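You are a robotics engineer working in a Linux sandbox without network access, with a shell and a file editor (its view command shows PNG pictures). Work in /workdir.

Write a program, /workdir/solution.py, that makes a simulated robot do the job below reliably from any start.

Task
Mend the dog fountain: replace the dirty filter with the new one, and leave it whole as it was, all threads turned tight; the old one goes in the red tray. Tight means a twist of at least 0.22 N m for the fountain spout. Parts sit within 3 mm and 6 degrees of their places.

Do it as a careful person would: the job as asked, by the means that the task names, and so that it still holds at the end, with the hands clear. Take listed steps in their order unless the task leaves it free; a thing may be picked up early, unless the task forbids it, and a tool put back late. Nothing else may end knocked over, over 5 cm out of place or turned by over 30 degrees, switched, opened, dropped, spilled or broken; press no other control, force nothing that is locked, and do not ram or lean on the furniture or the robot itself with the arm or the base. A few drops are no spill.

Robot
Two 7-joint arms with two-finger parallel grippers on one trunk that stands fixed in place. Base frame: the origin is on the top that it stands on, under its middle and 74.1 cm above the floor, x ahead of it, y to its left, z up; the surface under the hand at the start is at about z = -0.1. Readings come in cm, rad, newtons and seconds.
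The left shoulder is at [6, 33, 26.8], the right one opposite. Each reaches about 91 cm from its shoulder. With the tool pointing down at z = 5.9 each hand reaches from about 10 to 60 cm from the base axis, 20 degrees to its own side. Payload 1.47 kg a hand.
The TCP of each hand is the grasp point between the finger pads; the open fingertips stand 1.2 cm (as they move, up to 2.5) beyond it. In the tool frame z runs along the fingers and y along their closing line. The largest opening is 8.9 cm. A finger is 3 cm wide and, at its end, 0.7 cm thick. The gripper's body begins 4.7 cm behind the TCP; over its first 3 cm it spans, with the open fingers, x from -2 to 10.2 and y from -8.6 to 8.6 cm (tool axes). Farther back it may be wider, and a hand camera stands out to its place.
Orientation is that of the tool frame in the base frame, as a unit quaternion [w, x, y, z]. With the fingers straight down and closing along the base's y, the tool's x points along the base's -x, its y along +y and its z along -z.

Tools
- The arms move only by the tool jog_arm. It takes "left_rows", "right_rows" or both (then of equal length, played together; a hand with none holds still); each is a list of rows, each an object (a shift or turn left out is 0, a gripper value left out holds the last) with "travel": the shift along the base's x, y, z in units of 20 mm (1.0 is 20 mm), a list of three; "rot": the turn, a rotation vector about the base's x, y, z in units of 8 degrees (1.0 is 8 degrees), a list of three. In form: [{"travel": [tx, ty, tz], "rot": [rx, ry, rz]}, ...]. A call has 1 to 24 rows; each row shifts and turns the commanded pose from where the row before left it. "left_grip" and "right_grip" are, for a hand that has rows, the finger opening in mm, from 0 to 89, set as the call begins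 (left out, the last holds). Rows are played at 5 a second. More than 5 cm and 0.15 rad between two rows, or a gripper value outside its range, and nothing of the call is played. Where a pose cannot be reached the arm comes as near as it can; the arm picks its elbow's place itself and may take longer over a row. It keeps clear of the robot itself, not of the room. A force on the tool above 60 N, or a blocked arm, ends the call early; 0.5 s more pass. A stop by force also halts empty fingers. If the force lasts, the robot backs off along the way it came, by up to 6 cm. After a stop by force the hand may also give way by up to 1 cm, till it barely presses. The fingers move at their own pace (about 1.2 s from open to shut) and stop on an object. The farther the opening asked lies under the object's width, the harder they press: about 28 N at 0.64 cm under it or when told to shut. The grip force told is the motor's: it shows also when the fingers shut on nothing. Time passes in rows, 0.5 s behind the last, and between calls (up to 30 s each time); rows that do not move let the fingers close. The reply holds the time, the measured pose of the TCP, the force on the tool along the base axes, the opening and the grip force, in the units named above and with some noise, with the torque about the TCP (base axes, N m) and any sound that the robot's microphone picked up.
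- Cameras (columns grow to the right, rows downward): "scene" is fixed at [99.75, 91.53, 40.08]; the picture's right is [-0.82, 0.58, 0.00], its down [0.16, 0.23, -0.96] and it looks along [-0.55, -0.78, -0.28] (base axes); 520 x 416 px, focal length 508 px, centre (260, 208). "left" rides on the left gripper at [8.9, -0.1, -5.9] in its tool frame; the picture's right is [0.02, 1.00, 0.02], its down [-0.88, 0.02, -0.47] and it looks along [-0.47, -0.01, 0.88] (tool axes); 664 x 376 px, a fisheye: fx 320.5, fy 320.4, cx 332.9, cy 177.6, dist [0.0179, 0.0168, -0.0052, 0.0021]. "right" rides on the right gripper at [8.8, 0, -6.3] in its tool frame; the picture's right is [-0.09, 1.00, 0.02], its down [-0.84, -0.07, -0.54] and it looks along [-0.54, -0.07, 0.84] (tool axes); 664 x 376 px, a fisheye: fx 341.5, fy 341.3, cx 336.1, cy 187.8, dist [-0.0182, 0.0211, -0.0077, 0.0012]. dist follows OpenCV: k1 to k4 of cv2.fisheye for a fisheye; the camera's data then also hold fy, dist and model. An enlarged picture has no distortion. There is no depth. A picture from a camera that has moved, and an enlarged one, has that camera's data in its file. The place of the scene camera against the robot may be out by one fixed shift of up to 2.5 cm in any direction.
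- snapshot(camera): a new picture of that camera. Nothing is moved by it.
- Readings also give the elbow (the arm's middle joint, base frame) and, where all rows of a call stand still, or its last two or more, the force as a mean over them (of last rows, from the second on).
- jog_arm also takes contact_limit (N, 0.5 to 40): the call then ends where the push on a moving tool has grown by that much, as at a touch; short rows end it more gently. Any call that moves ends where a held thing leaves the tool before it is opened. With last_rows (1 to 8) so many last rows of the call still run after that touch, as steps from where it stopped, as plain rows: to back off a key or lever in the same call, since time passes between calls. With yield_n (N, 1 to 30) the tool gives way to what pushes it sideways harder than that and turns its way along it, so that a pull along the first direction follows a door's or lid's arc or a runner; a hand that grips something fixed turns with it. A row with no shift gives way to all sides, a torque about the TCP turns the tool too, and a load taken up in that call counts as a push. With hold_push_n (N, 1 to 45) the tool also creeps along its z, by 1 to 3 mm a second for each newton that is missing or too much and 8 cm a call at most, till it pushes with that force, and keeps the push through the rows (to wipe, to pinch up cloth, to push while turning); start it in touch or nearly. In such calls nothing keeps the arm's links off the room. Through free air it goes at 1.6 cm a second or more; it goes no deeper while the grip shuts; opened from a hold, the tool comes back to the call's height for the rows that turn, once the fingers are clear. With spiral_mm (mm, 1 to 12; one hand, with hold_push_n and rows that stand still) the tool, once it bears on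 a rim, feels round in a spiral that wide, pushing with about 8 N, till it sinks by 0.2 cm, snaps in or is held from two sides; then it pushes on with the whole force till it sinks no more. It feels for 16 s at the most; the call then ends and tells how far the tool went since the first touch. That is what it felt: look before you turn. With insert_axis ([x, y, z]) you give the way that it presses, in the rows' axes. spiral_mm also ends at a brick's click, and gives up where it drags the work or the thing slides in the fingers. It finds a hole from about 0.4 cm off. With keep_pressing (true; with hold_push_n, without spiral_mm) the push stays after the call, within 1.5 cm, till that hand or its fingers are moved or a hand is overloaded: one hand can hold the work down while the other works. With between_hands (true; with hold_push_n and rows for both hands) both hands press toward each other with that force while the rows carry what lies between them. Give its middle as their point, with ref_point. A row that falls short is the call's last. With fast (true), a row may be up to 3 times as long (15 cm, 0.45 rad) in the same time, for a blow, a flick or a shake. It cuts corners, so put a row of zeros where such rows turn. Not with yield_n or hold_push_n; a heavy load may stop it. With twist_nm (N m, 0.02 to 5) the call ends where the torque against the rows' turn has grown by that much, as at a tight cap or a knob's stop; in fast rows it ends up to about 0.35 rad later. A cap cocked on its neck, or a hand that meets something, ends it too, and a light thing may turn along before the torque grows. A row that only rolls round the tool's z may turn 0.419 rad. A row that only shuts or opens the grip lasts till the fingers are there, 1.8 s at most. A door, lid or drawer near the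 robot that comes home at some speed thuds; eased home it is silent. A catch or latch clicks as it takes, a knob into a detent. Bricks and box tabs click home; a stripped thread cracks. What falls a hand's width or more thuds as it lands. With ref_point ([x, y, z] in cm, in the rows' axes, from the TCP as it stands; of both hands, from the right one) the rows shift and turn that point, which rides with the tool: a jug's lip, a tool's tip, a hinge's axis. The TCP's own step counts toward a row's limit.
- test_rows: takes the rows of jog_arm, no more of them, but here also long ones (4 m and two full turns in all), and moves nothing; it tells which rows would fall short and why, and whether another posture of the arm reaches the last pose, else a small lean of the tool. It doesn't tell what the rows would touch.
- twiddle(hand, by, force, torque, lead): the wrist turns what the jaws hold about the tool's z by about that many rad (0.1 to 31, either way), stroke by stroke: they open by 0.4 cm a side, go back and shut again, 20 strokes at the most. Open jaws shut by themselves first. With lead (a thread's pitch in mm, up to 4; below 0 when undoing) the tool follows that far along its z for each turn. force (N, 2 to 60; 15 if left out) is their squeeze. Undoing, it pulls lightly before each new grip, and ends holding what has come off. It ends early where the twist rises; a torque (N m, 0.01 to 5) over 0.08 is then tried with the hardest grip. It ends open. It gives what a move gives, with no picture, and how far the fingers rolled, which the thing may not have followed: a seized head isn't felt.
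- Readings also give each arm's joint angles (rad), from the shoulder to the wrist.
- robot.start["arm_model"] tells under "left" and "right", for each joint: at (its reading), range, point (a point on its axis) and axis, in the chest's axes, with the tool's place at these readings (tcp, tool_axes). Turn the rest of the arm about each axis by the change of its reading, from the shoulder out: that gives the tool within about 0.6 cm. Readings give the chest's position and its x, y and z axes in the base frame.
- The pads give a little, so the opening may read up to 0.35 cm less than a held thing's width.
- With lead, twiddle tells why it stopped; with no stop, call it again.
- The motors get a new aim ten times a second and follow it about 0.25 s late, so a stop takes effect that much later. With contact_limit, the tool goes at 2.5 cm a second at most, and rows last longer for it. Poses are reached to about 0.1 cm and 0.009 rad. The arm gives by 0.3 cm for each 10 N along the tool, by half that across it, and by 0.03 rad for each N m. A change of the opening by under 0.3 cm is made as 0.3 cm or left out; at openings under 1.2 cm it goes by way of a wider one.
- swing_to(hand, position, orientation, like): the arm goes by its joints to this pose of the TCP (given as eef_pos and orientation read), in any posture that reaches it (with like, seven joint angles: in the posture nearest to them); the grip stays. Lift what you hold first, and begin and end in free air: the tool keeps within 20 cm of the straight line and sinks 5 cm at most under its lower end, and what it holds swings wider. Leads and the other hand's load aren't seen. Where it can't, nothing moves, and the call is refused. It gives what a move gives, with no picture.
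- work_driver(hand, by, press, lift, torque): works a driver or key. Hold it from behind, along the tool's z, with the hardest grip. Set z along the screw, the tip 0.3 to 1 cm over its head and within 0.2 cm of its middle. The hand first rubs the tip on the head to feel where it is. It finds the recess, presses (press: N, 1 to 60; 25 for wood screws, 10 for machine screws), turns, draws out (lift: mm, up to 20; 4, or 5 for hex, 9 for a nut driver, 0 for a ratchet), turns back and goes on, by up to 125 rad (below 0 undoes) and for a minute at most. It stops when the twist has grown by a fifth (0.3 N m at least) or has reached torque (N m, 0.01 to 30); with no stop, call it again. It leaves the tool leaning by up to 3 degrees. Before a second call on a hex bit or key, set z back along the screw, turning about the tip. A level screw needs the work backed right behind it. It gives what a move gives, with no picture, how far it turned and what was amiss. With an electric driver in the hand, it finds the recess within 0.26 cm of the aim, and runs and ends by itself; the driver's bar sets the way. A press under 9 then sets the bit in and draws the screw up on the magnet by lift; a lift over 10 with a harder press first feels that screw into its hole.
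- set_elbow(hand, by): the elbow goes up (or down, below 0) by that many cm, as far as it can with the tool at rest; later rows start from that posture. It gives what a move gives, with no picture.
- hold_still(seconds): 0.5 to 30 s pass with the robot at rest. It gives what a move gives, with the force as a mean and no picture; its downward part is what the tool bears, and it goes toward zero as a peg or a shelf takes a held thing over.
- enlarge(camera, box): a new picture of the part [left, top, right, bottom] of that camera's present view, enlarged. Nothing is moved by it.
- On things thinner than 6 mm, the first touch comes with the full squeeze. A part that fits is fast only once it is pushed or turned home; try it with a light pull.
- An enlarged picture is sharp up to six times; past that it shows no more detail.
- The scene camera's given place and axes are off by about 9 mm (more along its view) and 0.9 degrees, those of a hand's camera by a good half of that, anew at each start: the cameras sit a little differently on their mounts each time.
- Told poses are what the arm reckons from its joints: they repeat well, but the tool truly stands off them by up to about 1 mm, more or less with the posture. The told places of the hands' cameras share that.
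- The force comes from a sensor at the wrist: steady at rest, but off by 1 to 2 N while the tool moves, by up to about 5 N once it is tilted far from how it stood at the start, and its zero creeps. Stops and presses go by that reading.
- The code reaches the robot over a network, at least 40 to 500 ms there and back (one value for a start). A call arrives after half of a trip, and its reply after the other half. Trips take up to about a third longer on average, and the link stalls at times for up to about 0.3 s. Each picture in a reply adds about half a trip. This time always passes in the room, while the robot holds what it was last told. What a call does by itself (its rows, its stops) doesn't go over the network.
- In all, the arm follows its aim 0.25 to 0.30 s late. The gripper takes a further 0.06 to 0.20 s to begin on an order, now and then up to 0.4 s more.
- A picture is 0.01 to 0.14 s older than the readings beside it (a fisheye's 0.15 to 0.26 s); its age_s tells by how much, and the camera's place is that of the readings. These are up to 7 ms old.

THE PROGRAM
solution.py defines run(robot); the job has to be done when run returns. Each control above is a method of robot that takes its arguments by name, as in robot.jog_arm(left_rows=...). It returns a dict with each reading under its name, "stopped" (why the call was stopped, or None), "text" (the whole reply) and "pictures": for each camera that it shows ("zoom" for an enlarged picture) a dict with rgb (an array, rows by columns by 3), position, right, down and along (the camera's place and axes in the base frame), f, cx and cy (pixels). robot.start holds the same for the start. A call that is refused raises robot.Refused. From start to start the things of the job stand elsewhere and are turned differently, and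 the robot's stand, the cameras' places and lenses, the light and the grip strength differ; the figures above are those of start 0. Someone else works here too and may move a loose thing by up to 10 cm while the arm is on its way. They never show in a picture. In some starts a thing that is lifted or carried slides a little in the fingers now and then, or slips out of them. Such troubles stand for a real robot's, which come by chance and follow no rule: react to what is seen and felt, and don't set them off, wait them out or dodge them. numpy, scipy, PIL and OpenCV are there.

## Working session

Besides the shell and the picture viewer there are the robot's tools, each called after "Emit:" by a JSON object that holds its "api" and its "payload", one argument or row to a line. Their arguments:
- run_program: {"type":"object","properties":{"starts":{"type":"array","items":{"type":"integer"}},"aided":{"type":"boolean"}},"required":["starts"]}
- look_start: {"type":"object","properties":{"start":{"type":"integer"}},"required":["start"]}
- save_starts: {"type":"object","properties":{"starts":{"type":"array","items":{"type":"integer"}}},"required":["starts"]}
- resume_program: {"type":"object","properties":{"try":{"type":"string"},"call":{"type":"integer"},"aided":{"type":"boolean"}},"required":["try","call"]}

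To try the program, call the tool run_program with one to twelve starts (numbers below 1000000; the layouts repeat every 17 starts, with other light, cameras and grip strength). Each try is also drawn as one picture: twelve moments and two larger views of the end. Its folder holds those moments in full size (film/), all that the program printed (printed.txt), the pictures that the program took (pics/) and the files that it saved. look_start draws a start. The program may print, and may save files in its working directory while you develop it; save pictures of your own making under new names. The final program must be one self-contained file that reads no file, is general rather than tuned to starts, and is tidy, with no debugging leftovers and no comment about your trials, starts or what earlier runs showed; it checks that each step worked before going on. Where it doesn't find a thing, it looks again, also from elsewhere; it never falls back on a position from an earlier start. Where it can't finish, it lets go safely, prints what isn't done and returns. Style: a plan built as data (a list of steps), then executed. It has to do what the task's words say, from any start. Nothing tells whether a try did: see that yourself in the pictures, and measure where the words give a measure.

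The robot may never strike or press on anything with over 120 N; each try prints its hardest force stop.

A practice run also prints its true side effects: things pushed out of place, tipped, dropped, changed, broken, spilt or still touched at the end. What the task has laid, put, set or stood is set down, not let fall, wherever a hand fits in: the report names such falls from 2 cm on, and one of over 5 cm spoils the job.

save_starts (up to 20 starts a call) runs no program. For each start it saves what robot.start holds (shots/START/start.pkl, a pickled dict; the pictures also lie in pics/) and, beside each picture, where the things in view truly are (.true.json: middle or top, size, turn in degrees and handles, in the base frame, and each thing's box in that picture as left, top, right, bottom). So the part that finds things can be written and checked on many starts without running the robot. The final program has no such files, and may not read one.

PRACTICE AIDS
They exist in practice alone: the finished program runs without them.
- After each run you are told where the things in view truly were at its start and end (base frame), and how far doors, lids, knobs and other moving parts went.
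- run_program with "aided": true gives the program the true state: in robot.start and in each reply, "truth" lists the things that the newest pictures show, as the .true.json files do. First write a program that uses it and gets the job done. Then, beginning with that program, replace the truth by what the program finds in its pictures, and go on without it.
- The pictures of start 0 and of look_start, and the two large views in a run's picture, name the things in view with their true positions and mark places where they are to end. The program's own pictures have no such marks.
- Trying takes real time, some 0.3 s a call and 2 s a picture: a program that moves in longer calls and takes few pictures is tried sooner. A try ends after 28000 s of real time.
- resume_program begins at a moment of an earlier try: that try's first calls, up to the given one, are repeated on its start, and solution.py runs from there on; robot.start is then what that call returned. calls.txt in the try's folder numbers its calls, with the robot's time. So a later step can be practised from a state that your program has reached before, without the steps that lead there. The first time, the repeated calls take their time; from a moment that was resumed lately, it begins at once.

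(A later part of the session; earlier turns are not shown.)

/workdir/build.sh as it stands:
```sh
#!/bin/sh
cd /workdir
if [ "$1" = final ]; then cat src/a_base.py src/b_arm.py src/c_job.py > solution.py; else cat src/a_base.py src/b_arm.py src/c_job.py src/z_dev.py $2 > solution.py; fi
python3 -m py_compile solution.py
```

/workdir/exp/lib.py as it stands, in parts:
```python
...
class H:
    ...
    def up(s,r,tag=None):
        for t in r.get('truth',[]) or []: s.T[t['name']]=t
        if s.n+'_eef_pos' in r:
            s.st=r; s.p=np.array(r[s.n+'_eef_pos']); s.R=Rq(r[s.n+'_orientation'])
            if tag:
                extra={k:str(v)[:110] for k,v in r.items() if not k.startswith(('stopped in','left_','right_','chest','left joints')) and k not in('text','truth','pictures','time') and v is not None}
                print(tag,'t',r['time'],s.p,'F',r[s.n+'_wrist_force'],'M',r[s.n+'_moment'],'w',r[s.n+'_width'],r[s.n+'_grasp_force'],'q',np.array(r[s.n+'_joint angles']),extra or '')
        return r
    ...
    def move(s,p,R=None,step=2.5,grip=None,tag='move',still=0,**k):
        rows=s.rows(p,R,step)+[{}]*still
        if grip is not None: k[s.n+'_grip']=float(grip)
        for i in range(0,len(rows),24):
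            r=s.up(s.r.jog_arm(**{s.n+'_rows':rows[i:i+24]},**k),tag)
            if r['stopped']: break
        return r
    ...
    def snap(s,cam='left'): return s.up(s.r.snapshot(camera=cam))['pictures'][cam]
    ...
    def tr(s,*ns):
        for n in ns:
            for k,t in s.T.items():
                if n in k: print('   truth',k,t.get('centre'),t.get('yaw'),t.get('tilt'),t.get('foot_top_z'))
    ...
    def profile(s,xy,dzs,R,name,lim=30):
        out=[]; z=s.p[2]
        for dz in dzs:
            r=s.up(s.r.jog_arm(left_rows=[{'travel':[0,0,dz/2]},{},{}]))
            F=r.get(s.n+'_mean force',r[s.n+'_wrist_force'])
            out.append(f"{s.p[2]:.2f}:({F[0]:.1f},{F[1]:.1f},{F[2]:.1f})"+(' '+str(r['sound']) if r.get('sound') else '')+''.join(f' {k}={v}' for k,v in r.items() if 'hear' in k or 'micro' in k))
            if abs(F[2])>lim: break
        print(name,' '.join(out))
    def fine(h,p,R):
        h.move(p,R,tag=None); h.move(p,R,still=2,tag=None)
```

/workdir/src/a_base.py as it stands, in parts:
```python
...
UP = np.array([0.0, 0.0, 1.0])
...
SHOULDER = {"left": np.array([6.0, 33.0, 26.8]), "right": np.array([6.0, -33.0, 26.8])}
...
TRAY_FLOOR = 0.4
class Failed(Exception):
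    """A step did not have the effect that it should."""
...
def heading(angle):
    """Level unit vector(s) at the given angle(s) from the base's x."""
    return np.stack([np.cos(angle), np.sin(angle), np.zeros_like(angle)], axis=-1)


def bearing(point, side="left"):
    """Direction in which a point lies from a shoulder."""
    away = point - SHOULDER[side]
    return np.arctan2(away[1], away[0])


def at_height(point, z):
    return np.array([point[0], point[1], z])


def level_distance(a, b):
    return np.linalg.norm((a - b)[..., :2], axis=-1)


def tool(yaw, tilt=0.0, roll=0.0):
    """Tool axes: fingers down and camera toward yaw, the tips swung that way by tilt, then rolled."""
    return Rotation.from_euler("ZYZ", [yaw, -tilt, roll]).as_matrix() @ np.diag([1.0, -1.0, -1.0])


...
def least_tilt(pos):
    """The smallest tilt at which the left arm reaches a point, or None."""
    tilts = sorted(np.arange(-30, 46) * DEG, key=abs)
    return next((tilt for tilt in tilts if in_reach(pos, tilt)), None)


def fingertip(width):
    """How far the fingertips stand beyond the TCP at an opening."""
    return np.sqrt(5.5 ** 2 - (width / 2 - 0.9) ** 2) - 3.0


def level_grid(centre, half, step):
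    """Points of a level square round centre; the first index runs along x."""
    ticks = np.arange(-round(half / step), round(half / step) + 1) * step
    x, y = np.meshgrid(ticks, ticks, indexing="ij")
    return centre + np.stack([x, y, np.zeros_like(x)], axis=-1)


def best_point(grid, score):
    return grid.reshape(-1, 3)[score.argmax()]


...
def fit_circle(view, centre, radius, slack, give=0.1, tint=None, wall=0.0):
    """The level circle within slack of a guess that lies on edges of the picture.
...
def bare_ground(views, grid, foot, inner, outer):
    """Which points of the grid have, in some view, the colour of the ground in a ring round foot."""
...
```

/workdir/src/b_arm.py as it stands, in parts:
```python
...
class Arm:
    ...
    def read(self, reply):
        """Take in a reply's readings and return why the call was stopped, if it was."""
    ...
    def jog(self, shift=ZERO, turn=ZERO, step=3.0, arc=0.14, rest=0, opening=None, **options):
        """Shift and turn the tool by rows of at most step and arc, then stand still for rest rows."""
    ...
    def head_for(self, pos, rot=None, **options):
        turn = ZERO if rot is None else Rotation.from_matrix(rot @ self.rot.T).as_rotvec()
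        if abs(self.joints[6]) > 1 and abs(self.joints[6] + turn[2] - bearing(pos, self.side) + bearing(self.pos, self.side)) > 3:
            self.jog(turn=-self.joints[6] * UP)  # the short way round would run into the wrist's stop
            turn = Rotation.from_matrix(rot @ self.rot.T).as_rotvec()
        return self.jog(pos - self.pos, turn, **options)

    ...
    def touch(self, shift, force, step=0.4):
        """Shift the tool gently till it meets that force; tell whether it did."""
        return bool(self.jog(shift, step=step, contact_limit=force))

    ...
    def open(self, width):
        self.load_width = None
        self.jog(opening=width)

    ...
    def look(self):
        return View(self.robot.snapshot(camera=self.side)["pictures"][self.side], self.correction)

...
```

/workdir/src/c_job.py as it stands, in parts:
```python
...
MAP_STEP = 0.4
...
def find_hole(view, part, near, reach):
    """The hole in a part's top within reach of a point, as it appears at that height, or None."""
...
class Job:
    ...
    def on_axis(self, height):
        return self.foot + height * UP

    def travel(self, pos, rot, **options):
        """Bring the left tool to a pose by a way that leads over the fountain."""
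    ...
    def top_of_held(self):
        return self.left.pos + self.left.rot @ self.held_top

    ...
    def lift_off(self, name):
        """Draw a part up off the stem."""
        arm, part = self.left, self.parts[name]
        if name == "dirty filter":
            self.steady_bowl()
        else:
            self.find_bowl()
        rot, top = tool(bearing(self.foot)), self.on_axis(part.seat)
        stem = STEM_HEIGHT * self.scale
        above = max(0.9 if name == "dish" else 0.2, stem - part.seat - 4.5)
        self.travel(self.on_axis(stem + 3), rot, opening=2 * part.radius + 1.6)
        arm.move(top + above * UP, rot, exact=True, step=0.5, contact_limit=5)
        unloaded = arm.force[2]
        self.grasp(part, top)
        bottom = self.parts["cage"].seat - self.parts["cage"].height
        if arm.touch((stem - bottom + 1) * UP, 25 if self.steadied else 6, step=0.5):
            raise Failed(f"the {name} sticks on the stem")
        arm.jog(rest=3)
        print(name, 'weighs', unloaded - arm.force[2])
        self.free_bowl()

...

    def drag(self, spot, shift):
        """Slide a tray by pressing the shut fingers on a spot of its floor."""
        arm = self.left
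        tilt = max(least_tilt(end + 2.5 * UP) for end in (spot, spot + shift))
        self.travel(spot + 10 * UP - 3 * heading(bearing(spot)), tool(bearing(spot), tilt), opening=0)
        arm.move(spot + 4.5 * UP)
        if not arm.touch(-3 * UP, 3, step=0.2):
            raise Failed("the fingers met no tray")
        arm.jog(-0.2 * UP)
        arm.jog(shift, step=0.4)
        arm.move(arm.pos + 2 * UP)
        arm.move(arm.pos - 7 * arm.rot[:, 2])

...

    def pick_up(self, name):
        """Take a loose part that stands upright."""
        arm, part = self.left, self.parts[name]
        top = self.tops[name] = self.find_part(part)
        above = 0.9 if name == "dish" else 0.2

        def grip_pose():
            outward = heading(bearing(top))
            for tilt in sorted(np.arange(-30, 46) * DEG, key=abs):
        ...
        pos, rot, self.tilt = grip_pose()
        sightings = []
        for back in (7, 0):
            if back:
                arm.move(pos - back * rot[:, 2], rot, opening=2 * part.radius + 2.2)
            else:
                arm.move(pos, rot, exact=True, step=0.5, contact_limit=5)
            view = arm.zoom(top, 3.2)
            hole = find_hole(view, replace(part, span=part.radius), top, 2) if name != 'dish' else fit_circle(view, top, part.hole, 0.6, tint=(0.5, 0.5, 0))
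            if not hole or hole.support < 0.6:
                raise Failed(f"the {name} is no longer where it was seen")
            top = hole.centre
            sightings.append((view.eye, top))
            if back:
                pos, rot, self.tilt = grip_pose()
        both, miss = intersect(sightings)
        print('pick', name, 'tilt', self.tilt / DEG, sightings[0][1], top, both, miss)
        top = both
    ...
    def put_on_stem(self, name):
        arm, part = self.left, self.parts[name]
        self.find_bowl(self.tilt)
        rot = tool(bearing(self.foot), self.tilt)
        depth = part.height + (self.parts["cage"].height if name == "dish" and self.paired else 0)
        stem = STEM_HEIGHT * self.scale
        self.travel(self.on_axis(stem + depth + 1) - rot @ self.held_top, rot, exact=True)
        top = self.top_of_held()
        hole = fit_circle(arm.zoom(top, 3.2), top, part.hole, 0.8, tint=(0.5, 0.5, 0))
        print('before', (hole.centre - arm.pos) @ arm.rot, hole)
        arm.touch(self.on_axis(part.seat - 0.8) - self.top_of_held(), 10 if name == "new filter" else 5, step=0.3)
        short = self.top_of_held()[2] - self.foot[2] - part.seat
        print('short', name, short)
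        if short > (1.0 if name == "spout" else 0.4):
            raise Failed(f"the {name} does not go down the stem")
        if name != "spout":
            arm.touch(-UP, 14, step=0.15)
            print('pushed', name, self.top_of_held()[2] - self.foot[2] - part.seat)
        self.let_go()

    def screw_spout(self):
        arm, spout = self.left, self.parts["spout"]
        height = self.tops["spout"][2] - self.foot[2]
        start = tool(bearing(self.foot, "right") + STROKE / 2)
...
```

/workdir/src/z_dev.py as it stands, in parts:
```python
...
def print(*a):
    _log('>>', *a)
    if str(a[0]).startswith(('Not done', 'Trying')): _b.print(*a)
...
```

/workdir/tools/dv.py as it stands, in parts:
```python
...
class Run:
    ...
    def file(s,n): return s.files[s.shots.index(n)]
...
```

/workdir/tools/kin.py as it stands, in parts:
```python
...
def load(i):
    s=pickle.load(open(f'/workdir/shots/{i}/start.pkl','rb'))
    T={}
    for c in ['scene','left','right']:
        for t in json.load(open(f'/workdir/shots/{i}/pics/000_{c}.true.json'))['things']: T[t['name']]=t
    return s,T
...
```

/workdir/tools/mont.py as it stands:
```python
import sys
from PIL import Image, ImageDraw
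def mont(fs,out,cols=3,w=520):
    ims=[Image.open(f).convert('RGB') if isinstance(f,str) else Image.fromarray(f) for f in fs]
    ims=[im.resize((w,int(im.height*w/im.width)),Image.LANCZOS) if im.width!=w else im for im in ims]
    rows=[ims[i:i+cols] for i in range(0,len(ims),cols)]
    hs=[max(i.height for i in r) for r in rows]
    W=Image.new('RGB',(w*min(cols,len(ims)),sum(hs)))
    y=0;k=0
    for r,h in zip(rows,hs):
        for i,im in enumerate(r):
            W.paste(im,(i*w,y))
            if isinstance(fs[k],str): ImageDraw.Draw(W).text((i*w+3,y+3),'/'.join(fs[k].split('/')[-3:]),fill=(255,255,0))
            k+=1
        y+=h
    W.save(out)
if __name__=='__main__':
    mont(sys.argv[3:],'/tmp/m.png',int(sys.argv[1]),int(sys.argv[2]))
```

Emit:
{"api": "run_program", "payload": {
  "starts": [1,3,4,7,8,12,13,14],
  "aided": true
}}

```text
start 1: the program ran to its end; ended at 345 s after 186 calls; force stops 0; side effects: the hand isn't clear of fountain filter; picture: runs/019_start1/film.png
truly, at the start (base frame, cm): fountain bowl middle [43.9, 20.5, 6.4], turned 149.0 degrees; new filter middle [72.4, -5.5, 1.9], turned 113.0 degrees; filter cage middle [43.9, 20.5, 6.1], turned 149.0 degrees; drinking dish middle [43.9, 20.5, 9.7], turned 149.0 degrees; fountain spout middle [43.9, 20.5, 12.9], turned 81.0 degrees; dirty filter middle [43.9, 20.5, 5.8], turned 149.0 degrees; fountain scrap top [9.2, 13.8, -0.1], turned -176.0 degrees; dog fountain leaflet middle [33.3, -10.0, 12.8], turned 169.0 degrees
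truly, at the end (base frame, cm): fountain bowl middle [43.7, 20.7, 6.4], turned 153.0 degrees; new filter middle [72.4, -5.5, 1.9], turned 113.0 degrees; filter cage middle [23.9, 9.8, 1.8], turned 131.0 degrees; drinking dish middle [65.9, 23.7, 0.9], turned 159.0 degrees; fountain spout middle [59.3, 8.7, 1.1], turned -99.0 degrees; dirty filter middle [9.4, 14.0, 1.9], turned 164.0 degrees; green parts tray middle [78.2, -3.5, 0.1], turned 171.0 degrees; folded blue t-shirt middle [77.2, -40.7, 0.5], turned -14.0 degrees; dog fountain leaflet middle [33.3, -10.0, 12.8], turned 169.0 degrees; folded green t-shirt middle [76.2, -41.6, 2.6], turned -11.0 degrees; yellow t-shirt middle [41.3, -33.8, 2.7], its own corners (two of the hem, then the upper outer ends) [[42.5, -25.9, -0.3], [41.8, -33.2, -0.3], [30.7, -36.5, -0.4], [50.0, -30.0, -0.4]], the middle of its top edge [37.4, -41.5, 0.0], 20% lying open
Not done: pick_up ['new filter'] the new filter is no longer where it was seen
Not done: pick_up ['new filter'] the new filter is no longer where it was seen
Not done: pick_up ['new filter'] the new filter is no longer where it was seen

start 3: the program ran to its end; ended at 423 s after 222 calls; force stops 0; side effects: fountain spout is still touched; picture: runs/019_start3/film.png
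truly, at the start (base frame, cm): fountain bowl middle [45.9, 24.9, 5.9], turned 132.0 degrees; new filter middle [78.1, -2.7, 1.8], turned -19.0 degrees; filter cage middle [45.9, 24.9, 5.6], turned 132.0 degrees; drinking dish middle [45.9, 24.9, 8.9], turned 132.0 degrees; fountain spout middle [45.9, 24.9, 11.7], turned 6.0 degrees; dirty filter middle [45.9, 24.9, 5.3], turned 132.0 degrees; fountain scrap top [10.3, 13.0, 0.0], turned 167.0 degrees; dog fountain leaflet middle [43.6, -15.2, 12.9], turned 169.0 degrees
truly, at the end (base frame, cm): fountain bowl middle [45.6, 25.1, 5.9], turned 134.0 degrees; new filter middle [45.7, 25.1, 5.3], turned -4.0 degrees; filter cage middle [45.6, 25.1, 5.6], turned 134.0 degrees; drinking dish middle [45.6, 25.1, 8.9], turned 134.0 degrees; fountain spout middle [45.7, 25.1, 13.5], turned 124.0 degrees; dirty filter middle [10.4, 13.0, 1.8], turned 127.0 degrees; fountain scrap top [10.4, 12.7, 0.0], turned 167.0 degrees; dog fountain leaflet middle [43.6, -15.2, 12.9], turned 169.0 degrees; red tray middle [10.4, 12.7, 1.3], turned 167.0 degrees
Not done: lift_off ['dirty filter'] the left hand did not get to its place (stopped in row 15 (left hand): the force on the tool changed by as much as was asked (hand on the other arm); the commanded pose now lies on the row's line, as far along as the tool got)
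Not done: put_on_stem ['spout'] the spout does not go down the stem

start 4: the program ran to its end; ended at 403 s after 220 calls; force stops 0; side effects: none; picture: runs/019_start4/film.png
truly, at the start (base frame, cm): fountain bowl middle [49.5, 21.1, 5.8], turned 172.0 degrees; new filter middle [83.9, 10.2, 1.3], turned 125.0 degrees; filter cage middle [49.5, 21.1, 5.5], turned 172.0 degrees; drinking dish middle [49.5, 21.1, 9.1], turned 172.0 degrees; fountain spout middle [49.5, 21.1, 12.1], turned 43.0 degrees; dirty filter middle [49.5, 21.1, 5.2], turned 172.0 degrees; fountain scrap top [27.9, 15.0, -0.5], turned -151.0 degrees; dog fountain leaflet middle [49.1, -9.4, 12.3], turned 173.0 degrees; red tray middle [27.9, 15.0, 0.9], turned -151.0 degrees; yellow t-shirt middle [53.2, -32.0, 2.2], its own corners (two of the hem, then the upper outer ends) [[53.9, -24.1, -0.8], [53.7, -31.4, -0.8], [42.7, -35.4, -0.8], [61.6, -27.7, -0.8]], the middle of its top edge [49.7, -39.9, -0.4], 20% lying open
truly, at the end (base frame, cm): fountain bowl middle [49.7, 20.9, 5.8], turned 174.0 degrees; new filter middle [49.7, 20.9, 5.3], turned 126.0 degrees; filter cage middle [69.5, 23.6, 1.3], turned -164.0 degrees; drinking dish middle [28.4, 34.7, 0.4], turned -165.0 degrees; fountain spout middle [65.0, 7.7, 0.6], turned -86.0 degrees; dirty filter middle [27.7, 15.2, 1.4], turned 137.0 degrees; fountain scrap top [27.9, 15.0, -0.5], turned -151.0 degrees; green parts tray middle [89.3, 7.4, -0.4], turned 161.0 degrees; dog fountain leaflet middle [49.1, -9.4, 12.3], turned 173.0 degrees; play board middle [64.8, 1.0, -21.5], turned 171.0 degrees; red tray middle [27.9, 15.0, 0.9], turned -151.0 degrees
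Not done: pick_up ['cage'] the cage is no longer where it was seen
Not done: pick_up ['cage'] the cage is no longer where it was seen
Not done: pick_up ['cage'] the cage is no longer where it was seen

start 7: the program ran to its end; ended at 320 s after 154 calls; force stops 0; side effects: fountain bowl is still touched; picture: runs/019_start7/film.png
truly, at the start (base frame, cm): fountain bowl middle [51.1, 14.8, 5.6], turned 137.0 degrees; new filter middle [78.1, 2.8, 1.7], turned -60.0 degrees; filter cage middle [51.1, 14.8, 5.3], turned 137.0 degrees; drinking dish middle [51.1, 14.8, 8.5], turned 137.0 degrees; fountain spout middle [51.1, 14.8, 11.2], turned 64.0 degrees; dirty filter middle [51.1, 14.8, 5.0], turned 137.0 degrees; fountain scrap top [16.8, 18.2, 0.0], turned -174.0 degrees; dog fountain leaflet middle [32.9, -13.8, 12.9], turned 168.0 degrees; red tray middle [16.8, 18.2, 1.3], turned -174.0 degrees
truly, at the end (base frame, cm): fountain bowl middle [50.9, 14.9, 5.6], turned 137.0 degrees; new filter middle [78.1, 2.8, 1.7], turned -60.0 degrees; filter cage middle [33.3, 27.9, 1.6], turned 163.0 degrees; drinking dish middle [33.3, 27.9, 4.8], turned 163.0 degrees; fountain spout middle [60.5, -1.4, 1.0], turned 134.0 degrees; dirty filter middle [50.9, 14.9, 5.0], turned 137.0 degrees; dog fountain leaflet middle [32.9, -13.8, 12.9], turned 168.0 degrees; red tray middle [16.8, 18.2, 1.3], turned -174.0 degrees; green parts tray middle [83.2, -0.8, 0.2], turned 166.0 degrees
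Not done: lift_off ['dirty filter'] the left hand did not get to its place (stopped in row 12 (left hand): the force on the tool changed by as much as was asked (hand on the other arm); the commanded pose now lies on the row's line, as far along as the tool got)
Not done: lift_off ['dirty filter'] the left hand did not get to its place (stopped in row 14 (left hand): the force on the tool changed by as much as was asked (hand on the other arm); the commanded pose now lies on the row's line, as far along as the tool got)
Not done: lift_off ['dirty filter'] the left hand did not get to its place (stopped in row 11 (left hand): the force on the tool changed by as much as was asked; the commanded pose now lies on the row's line, as far along as the tool got)

start 8: the program ran to its end; ended at 275 s after 161 calls; force stops 0; side effects: fountain bowl is still touched; picture: runs/019_start8/film.png
truly, at the start (base frame, cm): fountain bowl middle [47.4, 16.2, 5.4], turned -163.0 degrees; new filter middle [89.8, 10.8, 1.5], turned -14.0 degrees; filter cage middle [47.4, 16.2, 5.1], turned -163.0 degrees; drinking dish middle [47.4, 16.2, 8.3], turned -163.0 degrees; fountain spout middle [47.4, 16.2, 10.8], turned -163.0 degrees; dirty filter middle [47.4, 16.2, 4.8], turned -163.0 degrees; fountain scrap top [21.4, 5.8, -0.2], turned 154.0 degrees; dog fountain leaflet middle [55.6, -10.4, 12.7], turned -179.0 degrees; red tray middle [21.4, 5.8, 1.2], turned 154.0 degrees
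truly, at the end (base frame, cm): fountain bowl middle [47.1, 16.1, 5.4], turned -163.0 degrees; new filter middle [89.8, 10.8, 1.5], turned -14.0 degrees; filter cage middle [66.4, 24.5, 1.4], turned -149.0 degrees; drinking dish middle [66.4, 24.5, 4.5], turned -149.0 degrees; fountain spout middle [64.9, 8.9, 0.8], turned -58.0 degrees; dirty filter middle [47.1, 16.1, 4.8], turned -163.0 degrees; fountain scrap top [21.4, 5.8, -0.2], turned 154.0 degrees; red tray middle [21.4, 5.8, 1.2], turned 154.0 degrees; dog fountain leaflet middle [55.6, -10.4, 12.7], turned -179.0 degrees
Not done: lift_off ['dirty filter'] the left hand did not get to its place (stopped in row 10 (left hand): the force on the tool changed by as much as was asked (hand on the other arm); the commanded pose now lies on the row's line, as far along as the tool got)
Not done: lift_off ['dirty filter'] the left hand did not get to its place (stopped in row 11 (left hand): the force on the tool changed by as much as was asked; the commanded pose now lies on the row's line, as far along as the tool got)
Not done: lift_off ['dirty filter'] the left hand did not get to its place (stopped in row 9 (left hand): the force on the tool changed by as much as was asked; the commanded pose now lies on the row's line, as far along as the tool got)

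start 12: the program ran to its end; ended at 353 s after 186 calls; force stops 0; side effects: fountain bowl is still touched; fountain dirty is still touched; picture: runs/019_start12/film.png
truly, at the start (base frame, cm): fountain bowl middle [54.5, 16.4, 6.4], turned 168.0 degrees; new filter middle [88.5, 5.5, 1.9], turned 30.0 degrees; filter cage middle [54.5, 16.4, 6.1], turned 168.0 degrees; drinking dish middle [54.5, 16.4, 9.7], turned 168.0 degrees; fountain spout middle [54.5, 16.4, 12.8], turned 108.0 degrees; dirty filter middle [54.5, 16.4, 5.8], turned 168.0 degrees; fountain scrap top [20.3, 7.5, 0.0], turned 162.0 degrees; dog fountain leaflet middle [55.5, -8.5, 12.9], turned 176.0 degrees; red tray middle [20.3, 7.5, 1.3], turned 162.0 degrees; yellow t-shirt middle [59.5, -34.2, 2.8], its own corners (two of the hem, then the upper outer ends) [[59.6, -26.3, -0.3], [60.0, -33.5, -0.3], [49.4, -38.5, -0.3], [67.5, -29.2, -0.3]], the middle of its top edge [56.8, -42.4, 0.1], 20% lying open
truly, at the end (base frame, cm): fountain bowl middle [53.9, 16.1, 6.4], turned 169.0 degrees; new filter middle [88.5, 5.5, 1.9], turned 30.0 degrees; filter cage middle [34.5, 14.1, 1.8], turned 129.0 degrees; drinking dish middle [34.0, 28.8, 1.0], turned -164.0 degrees; fountain spout middle [70.9, 27.9, 1.1], turned -118.0 degrees; dirty filter middle [53.8, 18.0, 13.7], turned -179.0 degrees; fountain scrap top [20.3, 7.5, 0.0], turned 162.0 degrees; dog fountain leaflet middle [55.5, -8.5, 12.9], turned 176.0 degrees; red tray middle [20.3, 7.5, 1.3], turned 162.0 degrees; green parts tray middle [92.2, 8.1, 0.2], turned -176.0 degrees; yellow t-shirt middle [59.5, -34.2, 2.8], its own corners (two of the hem, then the upper outer ends) [[59.6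, -26.3, -0.3], [60.0, -33.5, -0.3], [49.4, -38.5, -0.3], [67.5, -29.2, -0.3]], the middle of its top edge [56.8, -42.4, 0.1], 20% lying open
Not done: lift_off ['dirty filter'] the part slipped out of the fingers
Not done: lift_off ['dirty filter'] the left fingers stopped at 5.99 cm, not at 5.2
Not done: lift_off ['dirty filter'] the left hand did not get to its place (stopped in row 5 (left hand): the force on the tool changed by as much as was asked; the commanded pose now lies on the row's line, as far along as the tool got)

start 13: the program ran to its end; ended at 310 s after 170 calls; force stops 0; side effects: none; picture: runs/019_start13/film.png
truly, at the start (base frame, cm): fountain bowl middle [53.5, 14.8, 5.8], turned 173.0 degrees; new filter middle [86.9, -4.5, 1.8], turned 41.0 degrees; filter cage middle [53.5, 14.8, 5.5], turned 173.0 degrees; drinking dish middle [53.5, 14.8, 8.7], turned 173.0 degrees; fountain spout middle [53.5, 14.8, 11.3], turned -102.0 degrees; dirty filter middle [53.5, 14.8, 5.2], turned 173.0 degrees; fountain scrap top [19.8, 13.8, 0.2], turned 151.0 degrees; dog fountain leaflet middle [52.8, -12.4, 13.0], turned 173.0 degrees
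truly, at the end (base frame, cm): fountain bowl middle [53.8, 14.2, 5.8], turned 169.0 degrees; new filter middle [86.1, -4.0, 1.8], turned 43.0 degrees; filter cage middle [35.2, 27.7, 1.7], turned -163.0 degrees; drinking dish middle [35.2, 27.7, 4.9], turned -163.0 degrees; fountain spout middle [70.4, 23.3, 1.1], turned -96.0 degrees; dirty filter middle [19.8, 13.7, 1.8], turned 152.0 degrees; fountain scrap top [19.8, 13.8, 0.2], turned 151.0 degrees; green parts tray middle [92.7, -2.4, 0.3], turned 178.0 degrees; dog fountain leaflet middle [52.8, -12.4, 13.0], turned 173.0 degrees
Not done: pick_up ['new filter'] the new filter is out of reach
Not done: pick_up ['new filter'] the new filter is out of reach
Not done: pick_up ['new filter'] the new filter is out of reach

start 14: the program ran to its end; ended at 284 s after 149 calls; force stops 0; side effects: fountain bowl is still touched; picture: runs/019_start14/film.png
truly, at the start (base frame, cm): fountain bowl middle [42.2, 23.9, 5.0], turned 173.0 degrees; new filter middle [73.8, 26.7, 1.1], turned 76.0 degrees; filter cage middle [42.2, 23.9, 4.8], turned 173.0 degrees; drinking dish middle [42.2, 23.9, 7.9], turned 173.0 degrees; fountain spout middle [42.2, 23.9, 10.6], turned -40.0 degrees; dirty filter middle [42.2, 23.9, 4.5], turned 173.0 degrees; fountain scrap top [10.6, 16.4, -0.6], turned -150.0 degrees; dog fountain leaflet middle [47.7, -1.8, 12.3], turned -171.0 degrees; yellow t-shirt middle [58.2, -23.1, 2.2], its own corners (two of the hem, then the upper outer ends) [[56.4, -15.4, -0.8], [58.5, -22.4, -0.8], [49.4, -29.7, -0.9], [64.8, -16.4, -0.9]], the middle of its top edge [57.4, -31.7, -0.5], 20% lying open
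truly, at the end (base frame, cm): fountain bowl middle [42.0, 23.2, 5.0], turned 172.0 degrees; new filter middle [73.8, 26.7, 1.1], turned 76.0 degrees; filter cage middle [55.7, 40.1, 1.0], turned -150.0 degrees; drinking dish middle [55.7, 40.1, 4.2], turned -150.0 degrees; fountain spout middle [60.9, 19.7, 0.4], turned 39.0 degrees; dirty filter middle [42.0, 23.2, 4.5], turned 172.0 degrees; dog fountain leaflet middle [47.7, -1.8, 12.3], turned -171.0 degrees; red tray middle [10.6, 16.4, 0.8], turned -150.0 degrees; play board middle [58.7, 11.8, -21.6], turned -170.0 degrees; green parts tray middle [80.1, 29.9, -0.4], turned -165.0 degrees; yellow t-shirt middle [58.2, -23.1, 2.2], its own corners (two of the hem, then the upper outer ends) [[56.4, -15.4, -0.8], [58.5, -22.4, -0.8], [49.4, -29.7, -0.9], [64.8, -16.4, -0.9]], the middle of its top edge [57.4, -31.7, -0.5], 20% lying open
Not done: lift_off ['dirty filter'] the left hand did not get to its place (stopped in row 8 (left hand): the force on the tool changed by as much as was asked (hand on the other arm); the commanded pose now lies on the row's line, as far along as the tool got)
Not done: lift_off ['dirty filter'] the left hand did not get to its place (stopped in row 9 (left hand): the force on the tool changed by as much as was asked (hand on the other arm); the commanded pose now lies on the row's line, as far along as the tool got)
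Not done: lift_off ['dirty filter'] the left hand did not get to its place (stopped in row 8 (left hand): the force on the tool changed by as much as was asked (hand on the other arm); the commanded pose now lies on the row's line, as far along as the tool got)
```

```bash
cd /workdir; cat > tools/lg.sh <<'E'
#!/bin/sh
# lg.sh run from to : log lines of calls from..to
awk -v a=$2 -v b=$3 '/^[0-9]+ /{n=$1} n>=a&&n<=b' /workdir/runs/$1/log.txt | sed "s/np.float64//g; s/array//g; s/{'stopped': .stopped in \(row [0-9]*\) (left hand): \(.\{22\}\).*/STOP \1 \2/; s/'contact_limit': /c/; s/'left_grip': /g/; s/ Mz [-0-9.]*//; s/, / /g" | if [ -z "$4" ]; then sed 's/ q \[[^]]*\]//'; else cat; fi | cut -c1-170
E
chmod +x tools/lg.sh; python3 - <<'E'
import pickle,glob
for d in sorted(glob.glob('runs/019*')):
    R=pickle.load(open(d+'/rec.pkl','rb')); print(d[-7:],round(sum(c[1]['wall'] for c in R)),end='; ')
E
echo; echo "## 12"; tools/lg.sh 019_start12 146 154; echo "## 3"; tools/lg.sh 019_start3 205 222; echo "## 13";  tools/lg.sh 019_start13 128 142
```

```text
_start1 568; start12 582; start13 553; start14 480; _start3 711; _start4 735; _start7 578; _start8 535; 
## 12
146 283.9 jog r {'right_grip': 25.0} [46.84 8.6 6.63] F [0.9 -0.4 -0.6] w 2.55 
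147 287.3 jog r  [41.43 3.11 37.11] F [1.1 -0.3 -0.5] w 2.55 
148 289.1 swi r  [31.98 -17.07 42.97] F [1.3 0.1 -0.4] w 2.55 
    == find_bowl
149 290.7 jog l  [54.46 16.33 22.89] F [-0.6 0.2 -0.1] w 0.0 
150 292.4 jog l  [58.45 17.4 27.83] F [-0.7 0.2 0.0] w 0.0 
151 snapshot {'camera': 'left'}
   foot [54.43 16.43 -0.53] scale 1.066 corr 
152 295.6 jog r {'right_grip': 25.0} [41.47 3.25 34.99] F [1.1 0.1 -0.3] w 2.55 
153 297.9 jog r  [44.68 6.45 17.58] F [0.8 -0.4 -0.2] w 2.55 
    == find_bowl
154 299.3 jog l  [58.44 17.4 27.82] F [-0.8 0.1 0.0] w 0.0 
## 3
205 400.9 jog l {g53.3} [46.26 4.49 9.69] F [-0.1 -0.1 0.0] w 5.36 
206 enlarge {'camera': 'left'}
207 405.2 jog l {c5} [45.91 4.61 2.64] F [-0.2 -0.1 0.3] w 5.36 
208 406.6 jog l  [45.99 4.63 2.69] F [-0.3 0.0 0.1] w 5.36 
209 enlarge {'camera': 'left'}
>> pick spout tilt 0.0 [46.01  4.58  2.49] [46.02  4.56  2.49] [46.01  4.58  2.48] 0.004373780490904997
  == grasp spout
210 408.7 jog l {g0.0} [45.99 4.63 2.7] F [-0.3 -0.1 0.3] w 3.1 
211 enlarge {'camera': 'left'}
>> held [0.06 0.02 0.22] Circle(centre=([46.02  4.57  2.48]) radius=(0.28796191422306566) support=(1.0))
212 410.5 jog l  [45.96 4.6 4.69] F [0.0 -0.1 -0.1] w 3.1 
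      T fountain spout [46.0 4.5 3.0] 0 85.0 [1.6 4.5]
213 412.3 jog l  [46.0 4.59 12.73] F [-0.1 -0.1 -0.1] w 3.1 
      T fountain spout [46.0 4.5 11.1] 0 85.0 [9.6 12.5]
== put_on_stem spout
  == find_bowl
214 414.1 jog l  [46.0 4.6 21.17] F [-0.2 -0.1 -0.1] w 3.1 
      T fountain spout [46.0 4.6 19.5] 0 85.0 [18.1 21.0]
215 416.9 jog l  [47.94 25.96 25.45] F [-0.1 -0.1 -0.2] w 3.1 
      T fountain spout [48.0 26.0 23.8] 1 124.0 [22.4 25.2]
216 snapshot {'camera': 'left'}
   foot [45.7  25.09 -0.35] scale 0.978 corr 
217 418.9 jog l  [45.65 25.09 16.2] F [-0.2 -0.5 -0.5] w 3.1 
      T fountain spout [45.7 25.1 14.6] 0 124.0 [13.1 16.0]
218 420.2 jog l  [45.67 25.13 16.22] F [-0.3 -0.2 -0.2] w 3.1 
219 enlarge {'camera': 'left'}
>> before [-0.01  0.03  0.22] Circle(centre=([45.66 25.1  16.  ]) radius=(0.290804790188781) support=(1.0))
220 422.6 jog l {c5} [45.68 25.15 15.13] F [-0.6 -0.2 0.0] w 3.1 STOP row 6 the force on the tool 
      T fountain spout [45.7 25.1 13.5] 0 124.0 [12.0 14.9]
>> short spout 1.8597652956150217
>> Not done: put_on_stem ['spout'] the spout does not go down the stem
221 snapshot {'camera': 'left'}
222 snapshot {'camera': 'scene'}
## 13
128 244.8 jog l {c3} [20.06 13.51 4.04] F [0.0 -0.3 0.2] w 4.49 STOP row 14 the force on the tool 
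      T dirty filter [19.8 13.7 1.8] 0 152.0 [0.2 3.5]
>> set down dirty filter [ 0.03 -0.09  0.  ]
    == let_go
129 246.1 jog l {g60.9} [20.06 13.51 4.03] F [0.1 -0.3 0.0] w 6.08 
130 247.8 jog l  [19.93 13.62 11.02] F [0.2 -0.1 -0.2] w 6.08 
== pick_up new filter
  == find_part new filter
131 249.8 jog l  [19.98 13.55 20.57] F [-0.1 -0.2 0.1] w 6.08 
132 255.1 jog l  [80.09 -2.17 24.95] F [0.1 -0.2 -0.1] w 6.08 
133 snapshot {'camera': 'left'}
  == draw_tray
134 snapshot {'camera': 'left'}
    == drag
135 257.3 jog l  [82.15 4.14 20.42] F [0.1 -0.3 0.1] w 6.08 
136 259.3 jog l {g0.0} [82.25 4.28 10.17] F [0.0 -0.3 0.1] w 0.0 
137 261.0 jog l  [85.03 3.18 4.61] F [0.0 0.0 -0.1] w 0.0 
138 263.8 jog l {c3} [85.02 3.18 3.03] F [-0.4 0.0 0.8] w 0.0 STOP row 11 the force on the tool 
139 264.7 jog l  [85.02 3.18 3.03] F [-2.2 0.7 2.8] w 0.0 
140 267.5 jog l  [81.67 4.59 3.06] F [4.0 -2.9 2.4] w 0.0 
      T new filter [86.3 -4.1 1.8] 0 43.0 [0.2 3.5]
      T green parts tray [92.9 -2.5 0.3] 0 177.0 [-0.2 0.9]
141 268.8 jog l  [81.59 4.74 4.81] F [0.2 -0.3 0.0] w 0.0 
142 270.5 jog l  [77.68 6.23 10.35] F [0.1 -0.3 -0.1] w 0.0 
>> Not done: pick_up ['new filter'] the new filter is out of reach
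```

```bash
cd /workdir && echo "## 12"; tools/lg.sh 019_start12 141 145; tools/lg.sh 019_start12 160 186 | grep "T dirty\|>>\|g0.0\|c5"; grep -h ">> pick\|>> held\|>> before\|>> short\|>> set down\|>> pushed" runs/019_start{1,3,4}/log.txt | sed 's/np.float64//g; s/array//g; s/Circle.*radius/r/' | cut -c1-130; cat > /tmp/t3.py <<'E'
exec(open('/workdir/tools/dv.py').read())
r=Run('019_start1'); q=Run('019_start4'); w=Run('019_start12')
print(r.shots[-8:],q.shots[-8:])
mont([r.file(r.shots[-4]),r.file(r.shots[-3]),q.file(q.shots[-3]),w.file(145),w.file(151),w.file(w.shots[-2])],'/tmp/m.png',3,400)
E
python3 /tmp/t3.py
```

```text
## 12
141 274.4 jog l {c5} [54.5 16.44 8.61] F [-0.4 0.1 0.2] w 6.85 
142 275.8 jog l  [54.4 16.4 8.6] F [-0.4 0.1 0.0] w 6.85 
  == grasp dirty filter
143 277.6 jog l {g0.0} [54.41 16.36 8.62] F [-0.9 -0.2 0.1] w 5.11 
144 282.2 jog l {c25} [54.49 16.37 18.29] F [-0.8 0.2 0.1] w 0.59 STOP row 20 the held thing left th
      T dirty filter [54.3 16.5 13.1] 7 170.0 [10.9 15.3]
>> Not done: lift_off ['dirty filter'] the part slipped out of the fingers
145 snapshot {'camera': 'left'}
== lift_off dirty filter
  == steady_bowl
    == free_bowl
      T dirty filter [54.3 16.3 12.6] 5 169.0 [10.5 14.8]
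163 315.4 jog l {c5} [54.43 16.52 8.69] F [-0.1 1.7 2.5] w 6.85 
      T dirty filter [54.3 16.3 11.4] 2 170.0 [9.4 13.4]
      T dirty filter [54.3 16.3 11.3] 0 170.0 [9.4 13.2]
165 318.6 jog l {g0.0} [54.4 16.29 8.57] F [1.3 -1.1 2.6] w 5.99 
>> Not done: lift_off ['dirty filter'] the left fingers stopped at 5.99 cm not at 5.2
      T dirty filter [54.2 16.4 25.5] 0 171.0 [23.6 27.4]
      T dirty filter [58.4 17.4 30.6] 1 171.0 [28.6 32.5]
      T dirty filter [57.9 17.5 30.5] 0 171.0 [28.6 32.4]
178 343.0 jog r {c5} [46.48 8.58 6.54] F [1.0 -0.1 -0.2] w 2.44 
      T dirty filter [53.8 16.6 25.7] 0 171.0 [23.7 27.6]
      T dirty filter [53.7 17.6 14.2] 41 177.0 [10.6 17.7]
184 351.8 jog l {c5} [54.38 17.34 14.68] F [0.0 2.1 0.1] w 6.88 STOP row 5 the force on the tool 
      T dirty filter [53.8 18.0 13.7] 63 -179.0 [10.2 17.1]
>> Not done: lift_off ['dirty filter'] the left hand did not get to its place (stopped in row 5 (left hand): the force on the tool changed by as much as was asked; the co
>> set down spout [ 0.04  0.02 -0.01]
>> set down dish [ 0.02 -0.03 -4.53]
>> set down cage [-0.01  0.03  0.  ]
>> set down dirty filter [-0.03 -0.01  0.21]
>> set down spout [-0.02  0.08  0.01]
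>> set down dish [ 0.04 -0.06 -0.02]
>> set down dirty filter [-0.04 -0.05  0.12]
>> pick new filter tilt 20.0 [78.11 -2.67  3.57] [78.14 -2.66  3.57] [78.11 -2.66  3.53] 0.006439055345138835
>> held [0.48 0.02 0.46] r=(0.5602031809902349), support=(1.0))
>> before [ 0.45 -0.03  0.45] r=(0.562917234606246), support=(1.0))
>> short new filter -0.032256181140037476
>> pushed new filter -0.04244202549923859
>> pick dish tilt 0.0 [66.85 21.56  6.29] [66.84 21.57  6.29] [66.86 21.56  6.3 ] 0.0011760315557822944
>> held [0.03 0.02 0.85] r=(0.5547945438143767), support=(1.0))
>> before [-0.02  0.02  0.85] r=(0.5597698122016753), support=(1.0))
>> short dish -0.0004888871201114142
>> pushed dish -0.010488887120111201
>> pick spout tilt 0.0 [46.01  4.58  2.49] [46.02  4.56  2.49] [46.01  4.58  2.48] 0.004373780490904997
>> held [0.06 0.02 0.22] r=(0.28796191422306566), support=(1.0))
>> before [-0.01  0.03  0.22] r=(0.290804790188781), support=(1.0))
>> short spout 1.8597652956150217
>> set down spout [ 0.05 -0.04 -0.01]
>> set down dish [-0.08 -0.07 -4.5 ]
>> set down cage [ 0.1  -0.   -0.01]
>> set down dirty filter [-0.01 -0.07 -0.04]
>> pick new filter tilt 22.0 [83.86 10.21  3.24] [83.88 10.24  3.24] [83.85 10.23  3.19] 0.01754515948552738
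>> held [0.55 0.01 0.53] r=(0.6075098360027879), support=(1.0))
>> before [ 0.56 -0.02  0.54] r=(0.6059623410309917), support=(0.9722222222222222))
>> short new filter 0.04734849745225844
>> pushed new filter 0.04871945470977046
[173, 176, 177, 179, 181, 184, 185, 186] [207, 210, 212, 213, 216, 218, 219, 220]
```

View /tmp/m.png

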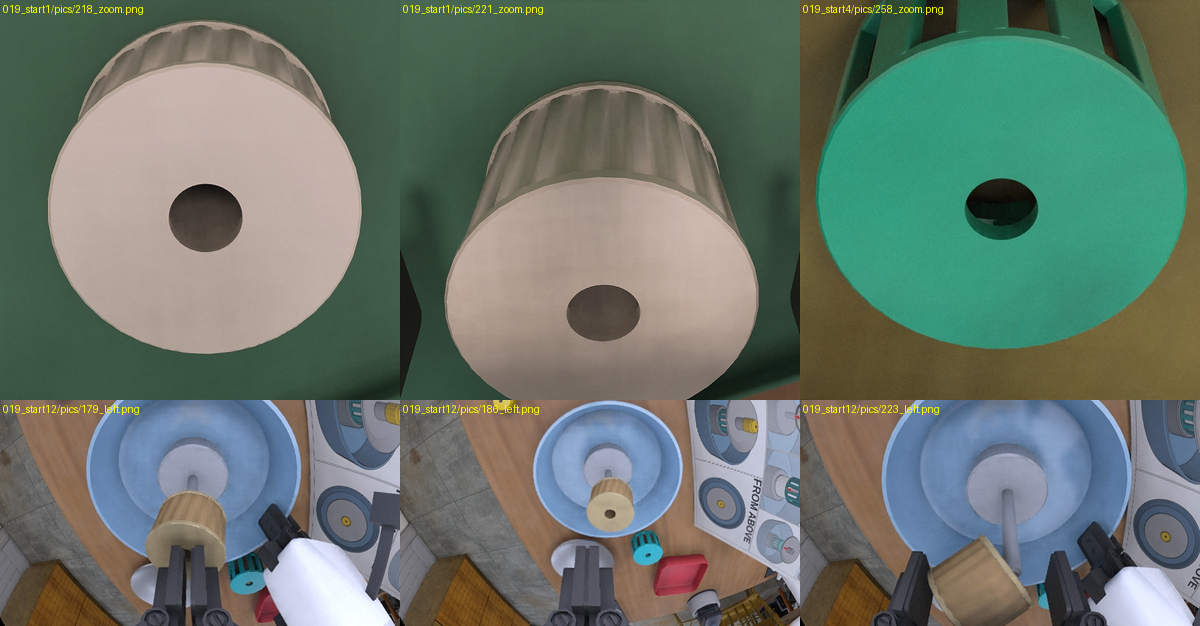

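```bash
cd /workdir && tail -4 runs/019_start3/calls.txt; cat > exp/e11.py <<'E'
def run(robot):
    h=H(robot); p=h.p.copy()
    h.profile(None,[-0.1]*8,None,'push',11)
    h.move(p+[0,0,0.5],tag=None)
    for dx,dy in ((0.25,0),(0,-0.35)):
        h.fine(p+[dx,dy,0.5],None)
        h.move(p+[dx,dy,-1.5],step=0.3,contact_limit=5)
        r=h.up(robot.jog_arm(left_rows=[{}]*4,hold_push_n=8,spiral_mm=5,insert_axis=[0,0,-1]),'spiral'); print(r['text'][-330:])
        h.snap(); h.tr('bowl','spout')
        h.move(h.p+[0,0,2],tag=None)
E
cat exp/lib.py exp/e11.py > solution.py
```

```text
219 420.5 s enlarge
220 422.6 s jog_arm
221 422.8 s snapshot
222 423.2 s snapshot
```

Emit:
{"api": "resume_program", "payload": {
  "try": "019_start3",
  "call": 220,
  "aided": true
}}

```text
start 3: the program ran to its end; ended at 463 s after 21 calls; force stops 0; side effects: fountain spout is still touched; picture: runs/020_start3/film.png
truly, at the start (base frame, cm): fountain bowl middle [45.9, 24.9, 5.9], turned 132.0 degrees; new filter middle [78.1, -2.7, 1.8], turned -19.0 degrees; filter cage middle [45.9, 24.9, 5.6], turned 132.0 degrees; drinking dish middle [45.9, 24.9, 8.9], turned 132.0 degrees; fountain spout middle [45.9, 24.9, 11.7], turned 6.0 degrees; dirty filter middle [45.9, 24.9, 5.3], turned 132.0 degrees; fountain scrap top [10.3, 13.0, 0.0], turned 167.0 degrees; dog fountain leaflet middle [43.6, -15.2, 12.9], turned 169.0 degrees
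truly, at the end (base frame, cm): fountain bowl middle [46.1, 25.1, 5.9], turned 134.0 degrees; new filter middle [46.1, 25.1, 5.3], turned -4.0 degrees; filter cage middle [46.2, 25.1, 5.6], turned 132.0 degrees; drinking dish middle [46.2, 25.1, 8.9], turned 133.0 degrees; fountain spout middle [45.6, 25.1, 14.3], turned 124.0 degrees; dirty filter middle [10.4, 13.0, 1.8], turned 127.0 degrees; fountain scrap top [10.4, 12.7, 0.0], turned 167.0 degrees; dog fountain leaflet middle [43.6, -15.2, 12.9], turned 169.0 degrees; red tray middle [10.4, 12.7, 1.3], turned 167.0 degrees
push 15.02:(-0.1,-0.1,0.2) 14.91:(-0.1,-0.0,-0.0) 14.81:(-0.1,-0.1,-0.0) 14.71:(-0.1,-0.2,0.0) 14.72:(-0.1,-0.1,0.0) 14.60:(-0.0,-0.2,-0.0) 14.52:(0.0,-0.3,-0.1) 14.41:(-0.1,-0.1,-0.1)
move t 438.8 [45.94 25.08 15.26] F [0.0, 0.1, 0.3] M [0.0, 0.0, 0.02] w 3.1 28.1 q [-0.06 -0.11  0.26  2.39  0.04  0.86 -0.03] {'stopped': 'stopped in row 4 (left hand): the force on the tool changed by as much as was asked; the commanded pose now li'}
spiral t 444.3 [45.73 25.23 13.9 ] F [-0.1, 0.0, 0.3] M [0.05, 0.04, 0.03] w 3.1 27.8 q [-0.06 -0.09  0.25  2.41  0.03  0.82 -0.03] {'stopped': 'stopped in row 4 (left hand): it sank and bears again, or is held from two sides; the commanded pose is now th', 'the left tool went since the first touch': '[-0.31, 0.18, -1.34]'}
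n about the tool's z of: [2.967, -3.142]
the left tool went since the first touch: [-0.31, 0.18, -1.34]
chest position: [-0.01, -0.02, 26.79]
chest axes: [[1.0, 0.0, 0.0], [0.0, 1.0, 0.0], [0.0, 0.0, 1.0]]
stopped in row 4 (left hand): it sank and bears again, or is held from two sides; the commanded pose is now the measured one
   truth fountain bowl [45.8, 25.2, 5.9] 134.0 0 [-0.4, 12.2]
   truth fountain spout [45.8, 25.2, 12.2] 124.0 0 [10.8, 13.7]
move t 451.2 [45.79 24.73 15.24] F [0.2, 0.0, 0.2] M [0.03, 0.02, 0.01] w 3.1 27.7 q [-0.05 -0.11  0.26  2.39  0.04  0.86 -0.02] {'stopped': 'stopped in row 4 (left hand): the force on the tool changed by as much as was asked; the commanded pose now li'}
spiral t 461.3 [45.57 25.15 13.89] F [0.2, 0.3, 0.5] M [0.0, -0.01, 0.0] w 3.1 28.0 q [-0.05 -0.09  0.25  2.42  0.03  0.82 -0.03] {'stopped': 'stopped in row 4 (left hand): it sank and bears again, or is held from two sides; the commanded pose is now th', 'the left tool went since the first touch': '[-0.2, 0.47, -1.34]'}
rn about the tool's z of: [2.967, -3.142]
the left tool went since the first touch: [-0.2, 0.47, -1.34]
chest position: [-0.01, -0.02, 26.79]
chest axes: [[1.0, 0.0, 0.0], [0.0, 1.0, 0.0], [0.0, 0.0, 1.0]]
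stopped in row 4 (left hand): it sank and bears again, or is held from two sides; the commanded pose is now the measured one
   truth fountain bowl [45.6, 25.1, 5.9] 134.0 0 [-0.4, 12.2]
   truth fountain spout [45.6, 25.1, 12.2] 124.0 0 [10.8, 13.7]
```

```bash
cd /workdir && python3 - <<'E'
p='src/c_job.py'; s=open(p).read()
s=s.replace('''            hole = find_hole(view, replace(part, span=part.radius), top, 2) if name != 'dish' else fit_circle(view, top, part.hole, 0.6, tint=(0.5, 0.5, 0))
            if not hole or hole.support < 0.6:''','''            hole = fit_circle(view, top, part.hole, 0.6, tint=(0.5, 0.5, 0))
            if hole.support < 0.6:''')
s=s.replace('''        rot, top = tool(bearing(self.foot)), self.on_axis(part.seat)''','''        rot, top = tool(bearing(self.foot, "right" if self.steadied else "left")), self.on_axis(part.seat)''')
s=s.replace('''        above = max(0.9 if name == "dish" else 0.2, stem - part.seat - 4.5)
''','''        above = 0.8 if name == "dish" else 0.0
''').replace('''        arm.move(top + above * UP, rot, exact=True, step=0.5, contact_limit=5)
''','''        arm.head_for(top + above * UP, rot, step=0.5, contact_limit=4)
        print('depth', name, arm.pos[2] - top[2], 'stem', stem + self.foot[2] - arm.pos[2])
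        if arm.pos[2] > top[2] + 1.4:
            raise Failed(f"the fingers don't get round the {name}")
        arm.move(at_height(top, arm.pos[2] + 0.1), rot)
''')
s=s.replace('''        arm.touch(self.on_axis(part.seat - 0.8) - self.top_of_held(), 10 if name == "new filter" else 5, step=0.3)
        short = self.top_of_held()[2] - self.foot[2] - part.seat
        print('short', name, short)
        if short > (1.0 if name == "spout" else 0.4):
            raise Failed(f"the {name} does not go down the stem")
''','''        short = self.top_of_held()[2] - self.foot[2] - part.seat
        for _ in range(5):
            arm.touch(-(short + 0.8) * UP, 10 if name == "new filter" else 6, step=0.3)
            before, short = short, self.top_of_held()[2] - self.foot[2] - part.seat
            print('short', name, short)
            if short < (1.0 if name == "spout" else 0.4):
                break
            if before - short < 0.1:
                print('spiral', arm.jog(rest=3, hold_push_n=12, spiral_mm=6, insert_axis=[0, 0, -1]))
        else:
            raise Failed(f"the {name} does not go down the stem")
''')
a=s.index('    def drag('); b=s.index('    def pick_up(')
s=s[:a]+'''    def rake(self, start, end):
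        """Sweep the shut fingertips along the ground, to slide a tray by its rim."""
        arm = self.left
        rot = tool(bearing(start), max(least_tilt(point + 3 * UP) for point in (start, end)))
        corner = rot @ (-1.5, 0, fingertip(0))
        self.travel(start - corner + 8 * UP - 3 * heading(bearing(start)), rot, opening=0)
        arm.move(start - corner + 1.5 * UP)
        if not arm.touch(-2.5 * UP, 3, step=0.2):
            raise Failed("the fingers met no ground")
        arm.jog(0.1 * UP)
        arm.touch(end - start, 20)
        arm.move(arm.pos + 2 * UP)
        arm.move(arm.pos - 7 * arm.rot[:, 2])

    def draw_tray(self, top):
        """Draw the tray on which a part stands toward the arm."""
        outward = heading(bearing(top))
        foot = at_height(top, self.foot[2] + TRAY_FLOOR)
        grid = level_grid(foot, 24, MAP_STEP)
        labels = ndimage.label(bare_ground([self.left.look()], grid, foot, 4, 6))[0]
        floor = labels == np.bincount(labels[(labels > 0) & (level_distance(grid, foot) < 6)], minlength=1).argmax()
        along, aside = (grid - foot) @ outward, (grid - foot) @ np.cross(UP, outward)
        fit = ((ndimage.distance_transform_edt(floor) * MAP_STEP > 2.2) & (np.abs(aside) > 6)
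               & (level_distance(grid, SHOULDER["left"]) < 85.5))
        if not fit.any():
            raise Failed("the tray is out of reach")
        spot = best_point(grid, 100 * fit - np.abs(aside - aside[floor].mean()) - 0.3 * along)
        lane = floor & (np.abs((grid - spot) @ np.cross(UP, outward)) < 0.5)
        edge = spot + ((grid - spot) @ outward)[lane].min() * outward
        pull = level_distance(top, SHOULDER["left"]) - 85.5
        print('tray', spot, edge, pull)
        self.rake(spot, edge - pull * outward)
        edge = at_height(edge, self.foot[2])
        self.drags.append((edge - (pull + 5.5) * outward, edge - 3.2 * outward))

    def return_tray(self):
        while self.drags:
            self.rake(*self.drags.pop())

'''+s[b:]
open(p,'w').write(s)
E
./build.sh
```

```text
(no output)
```

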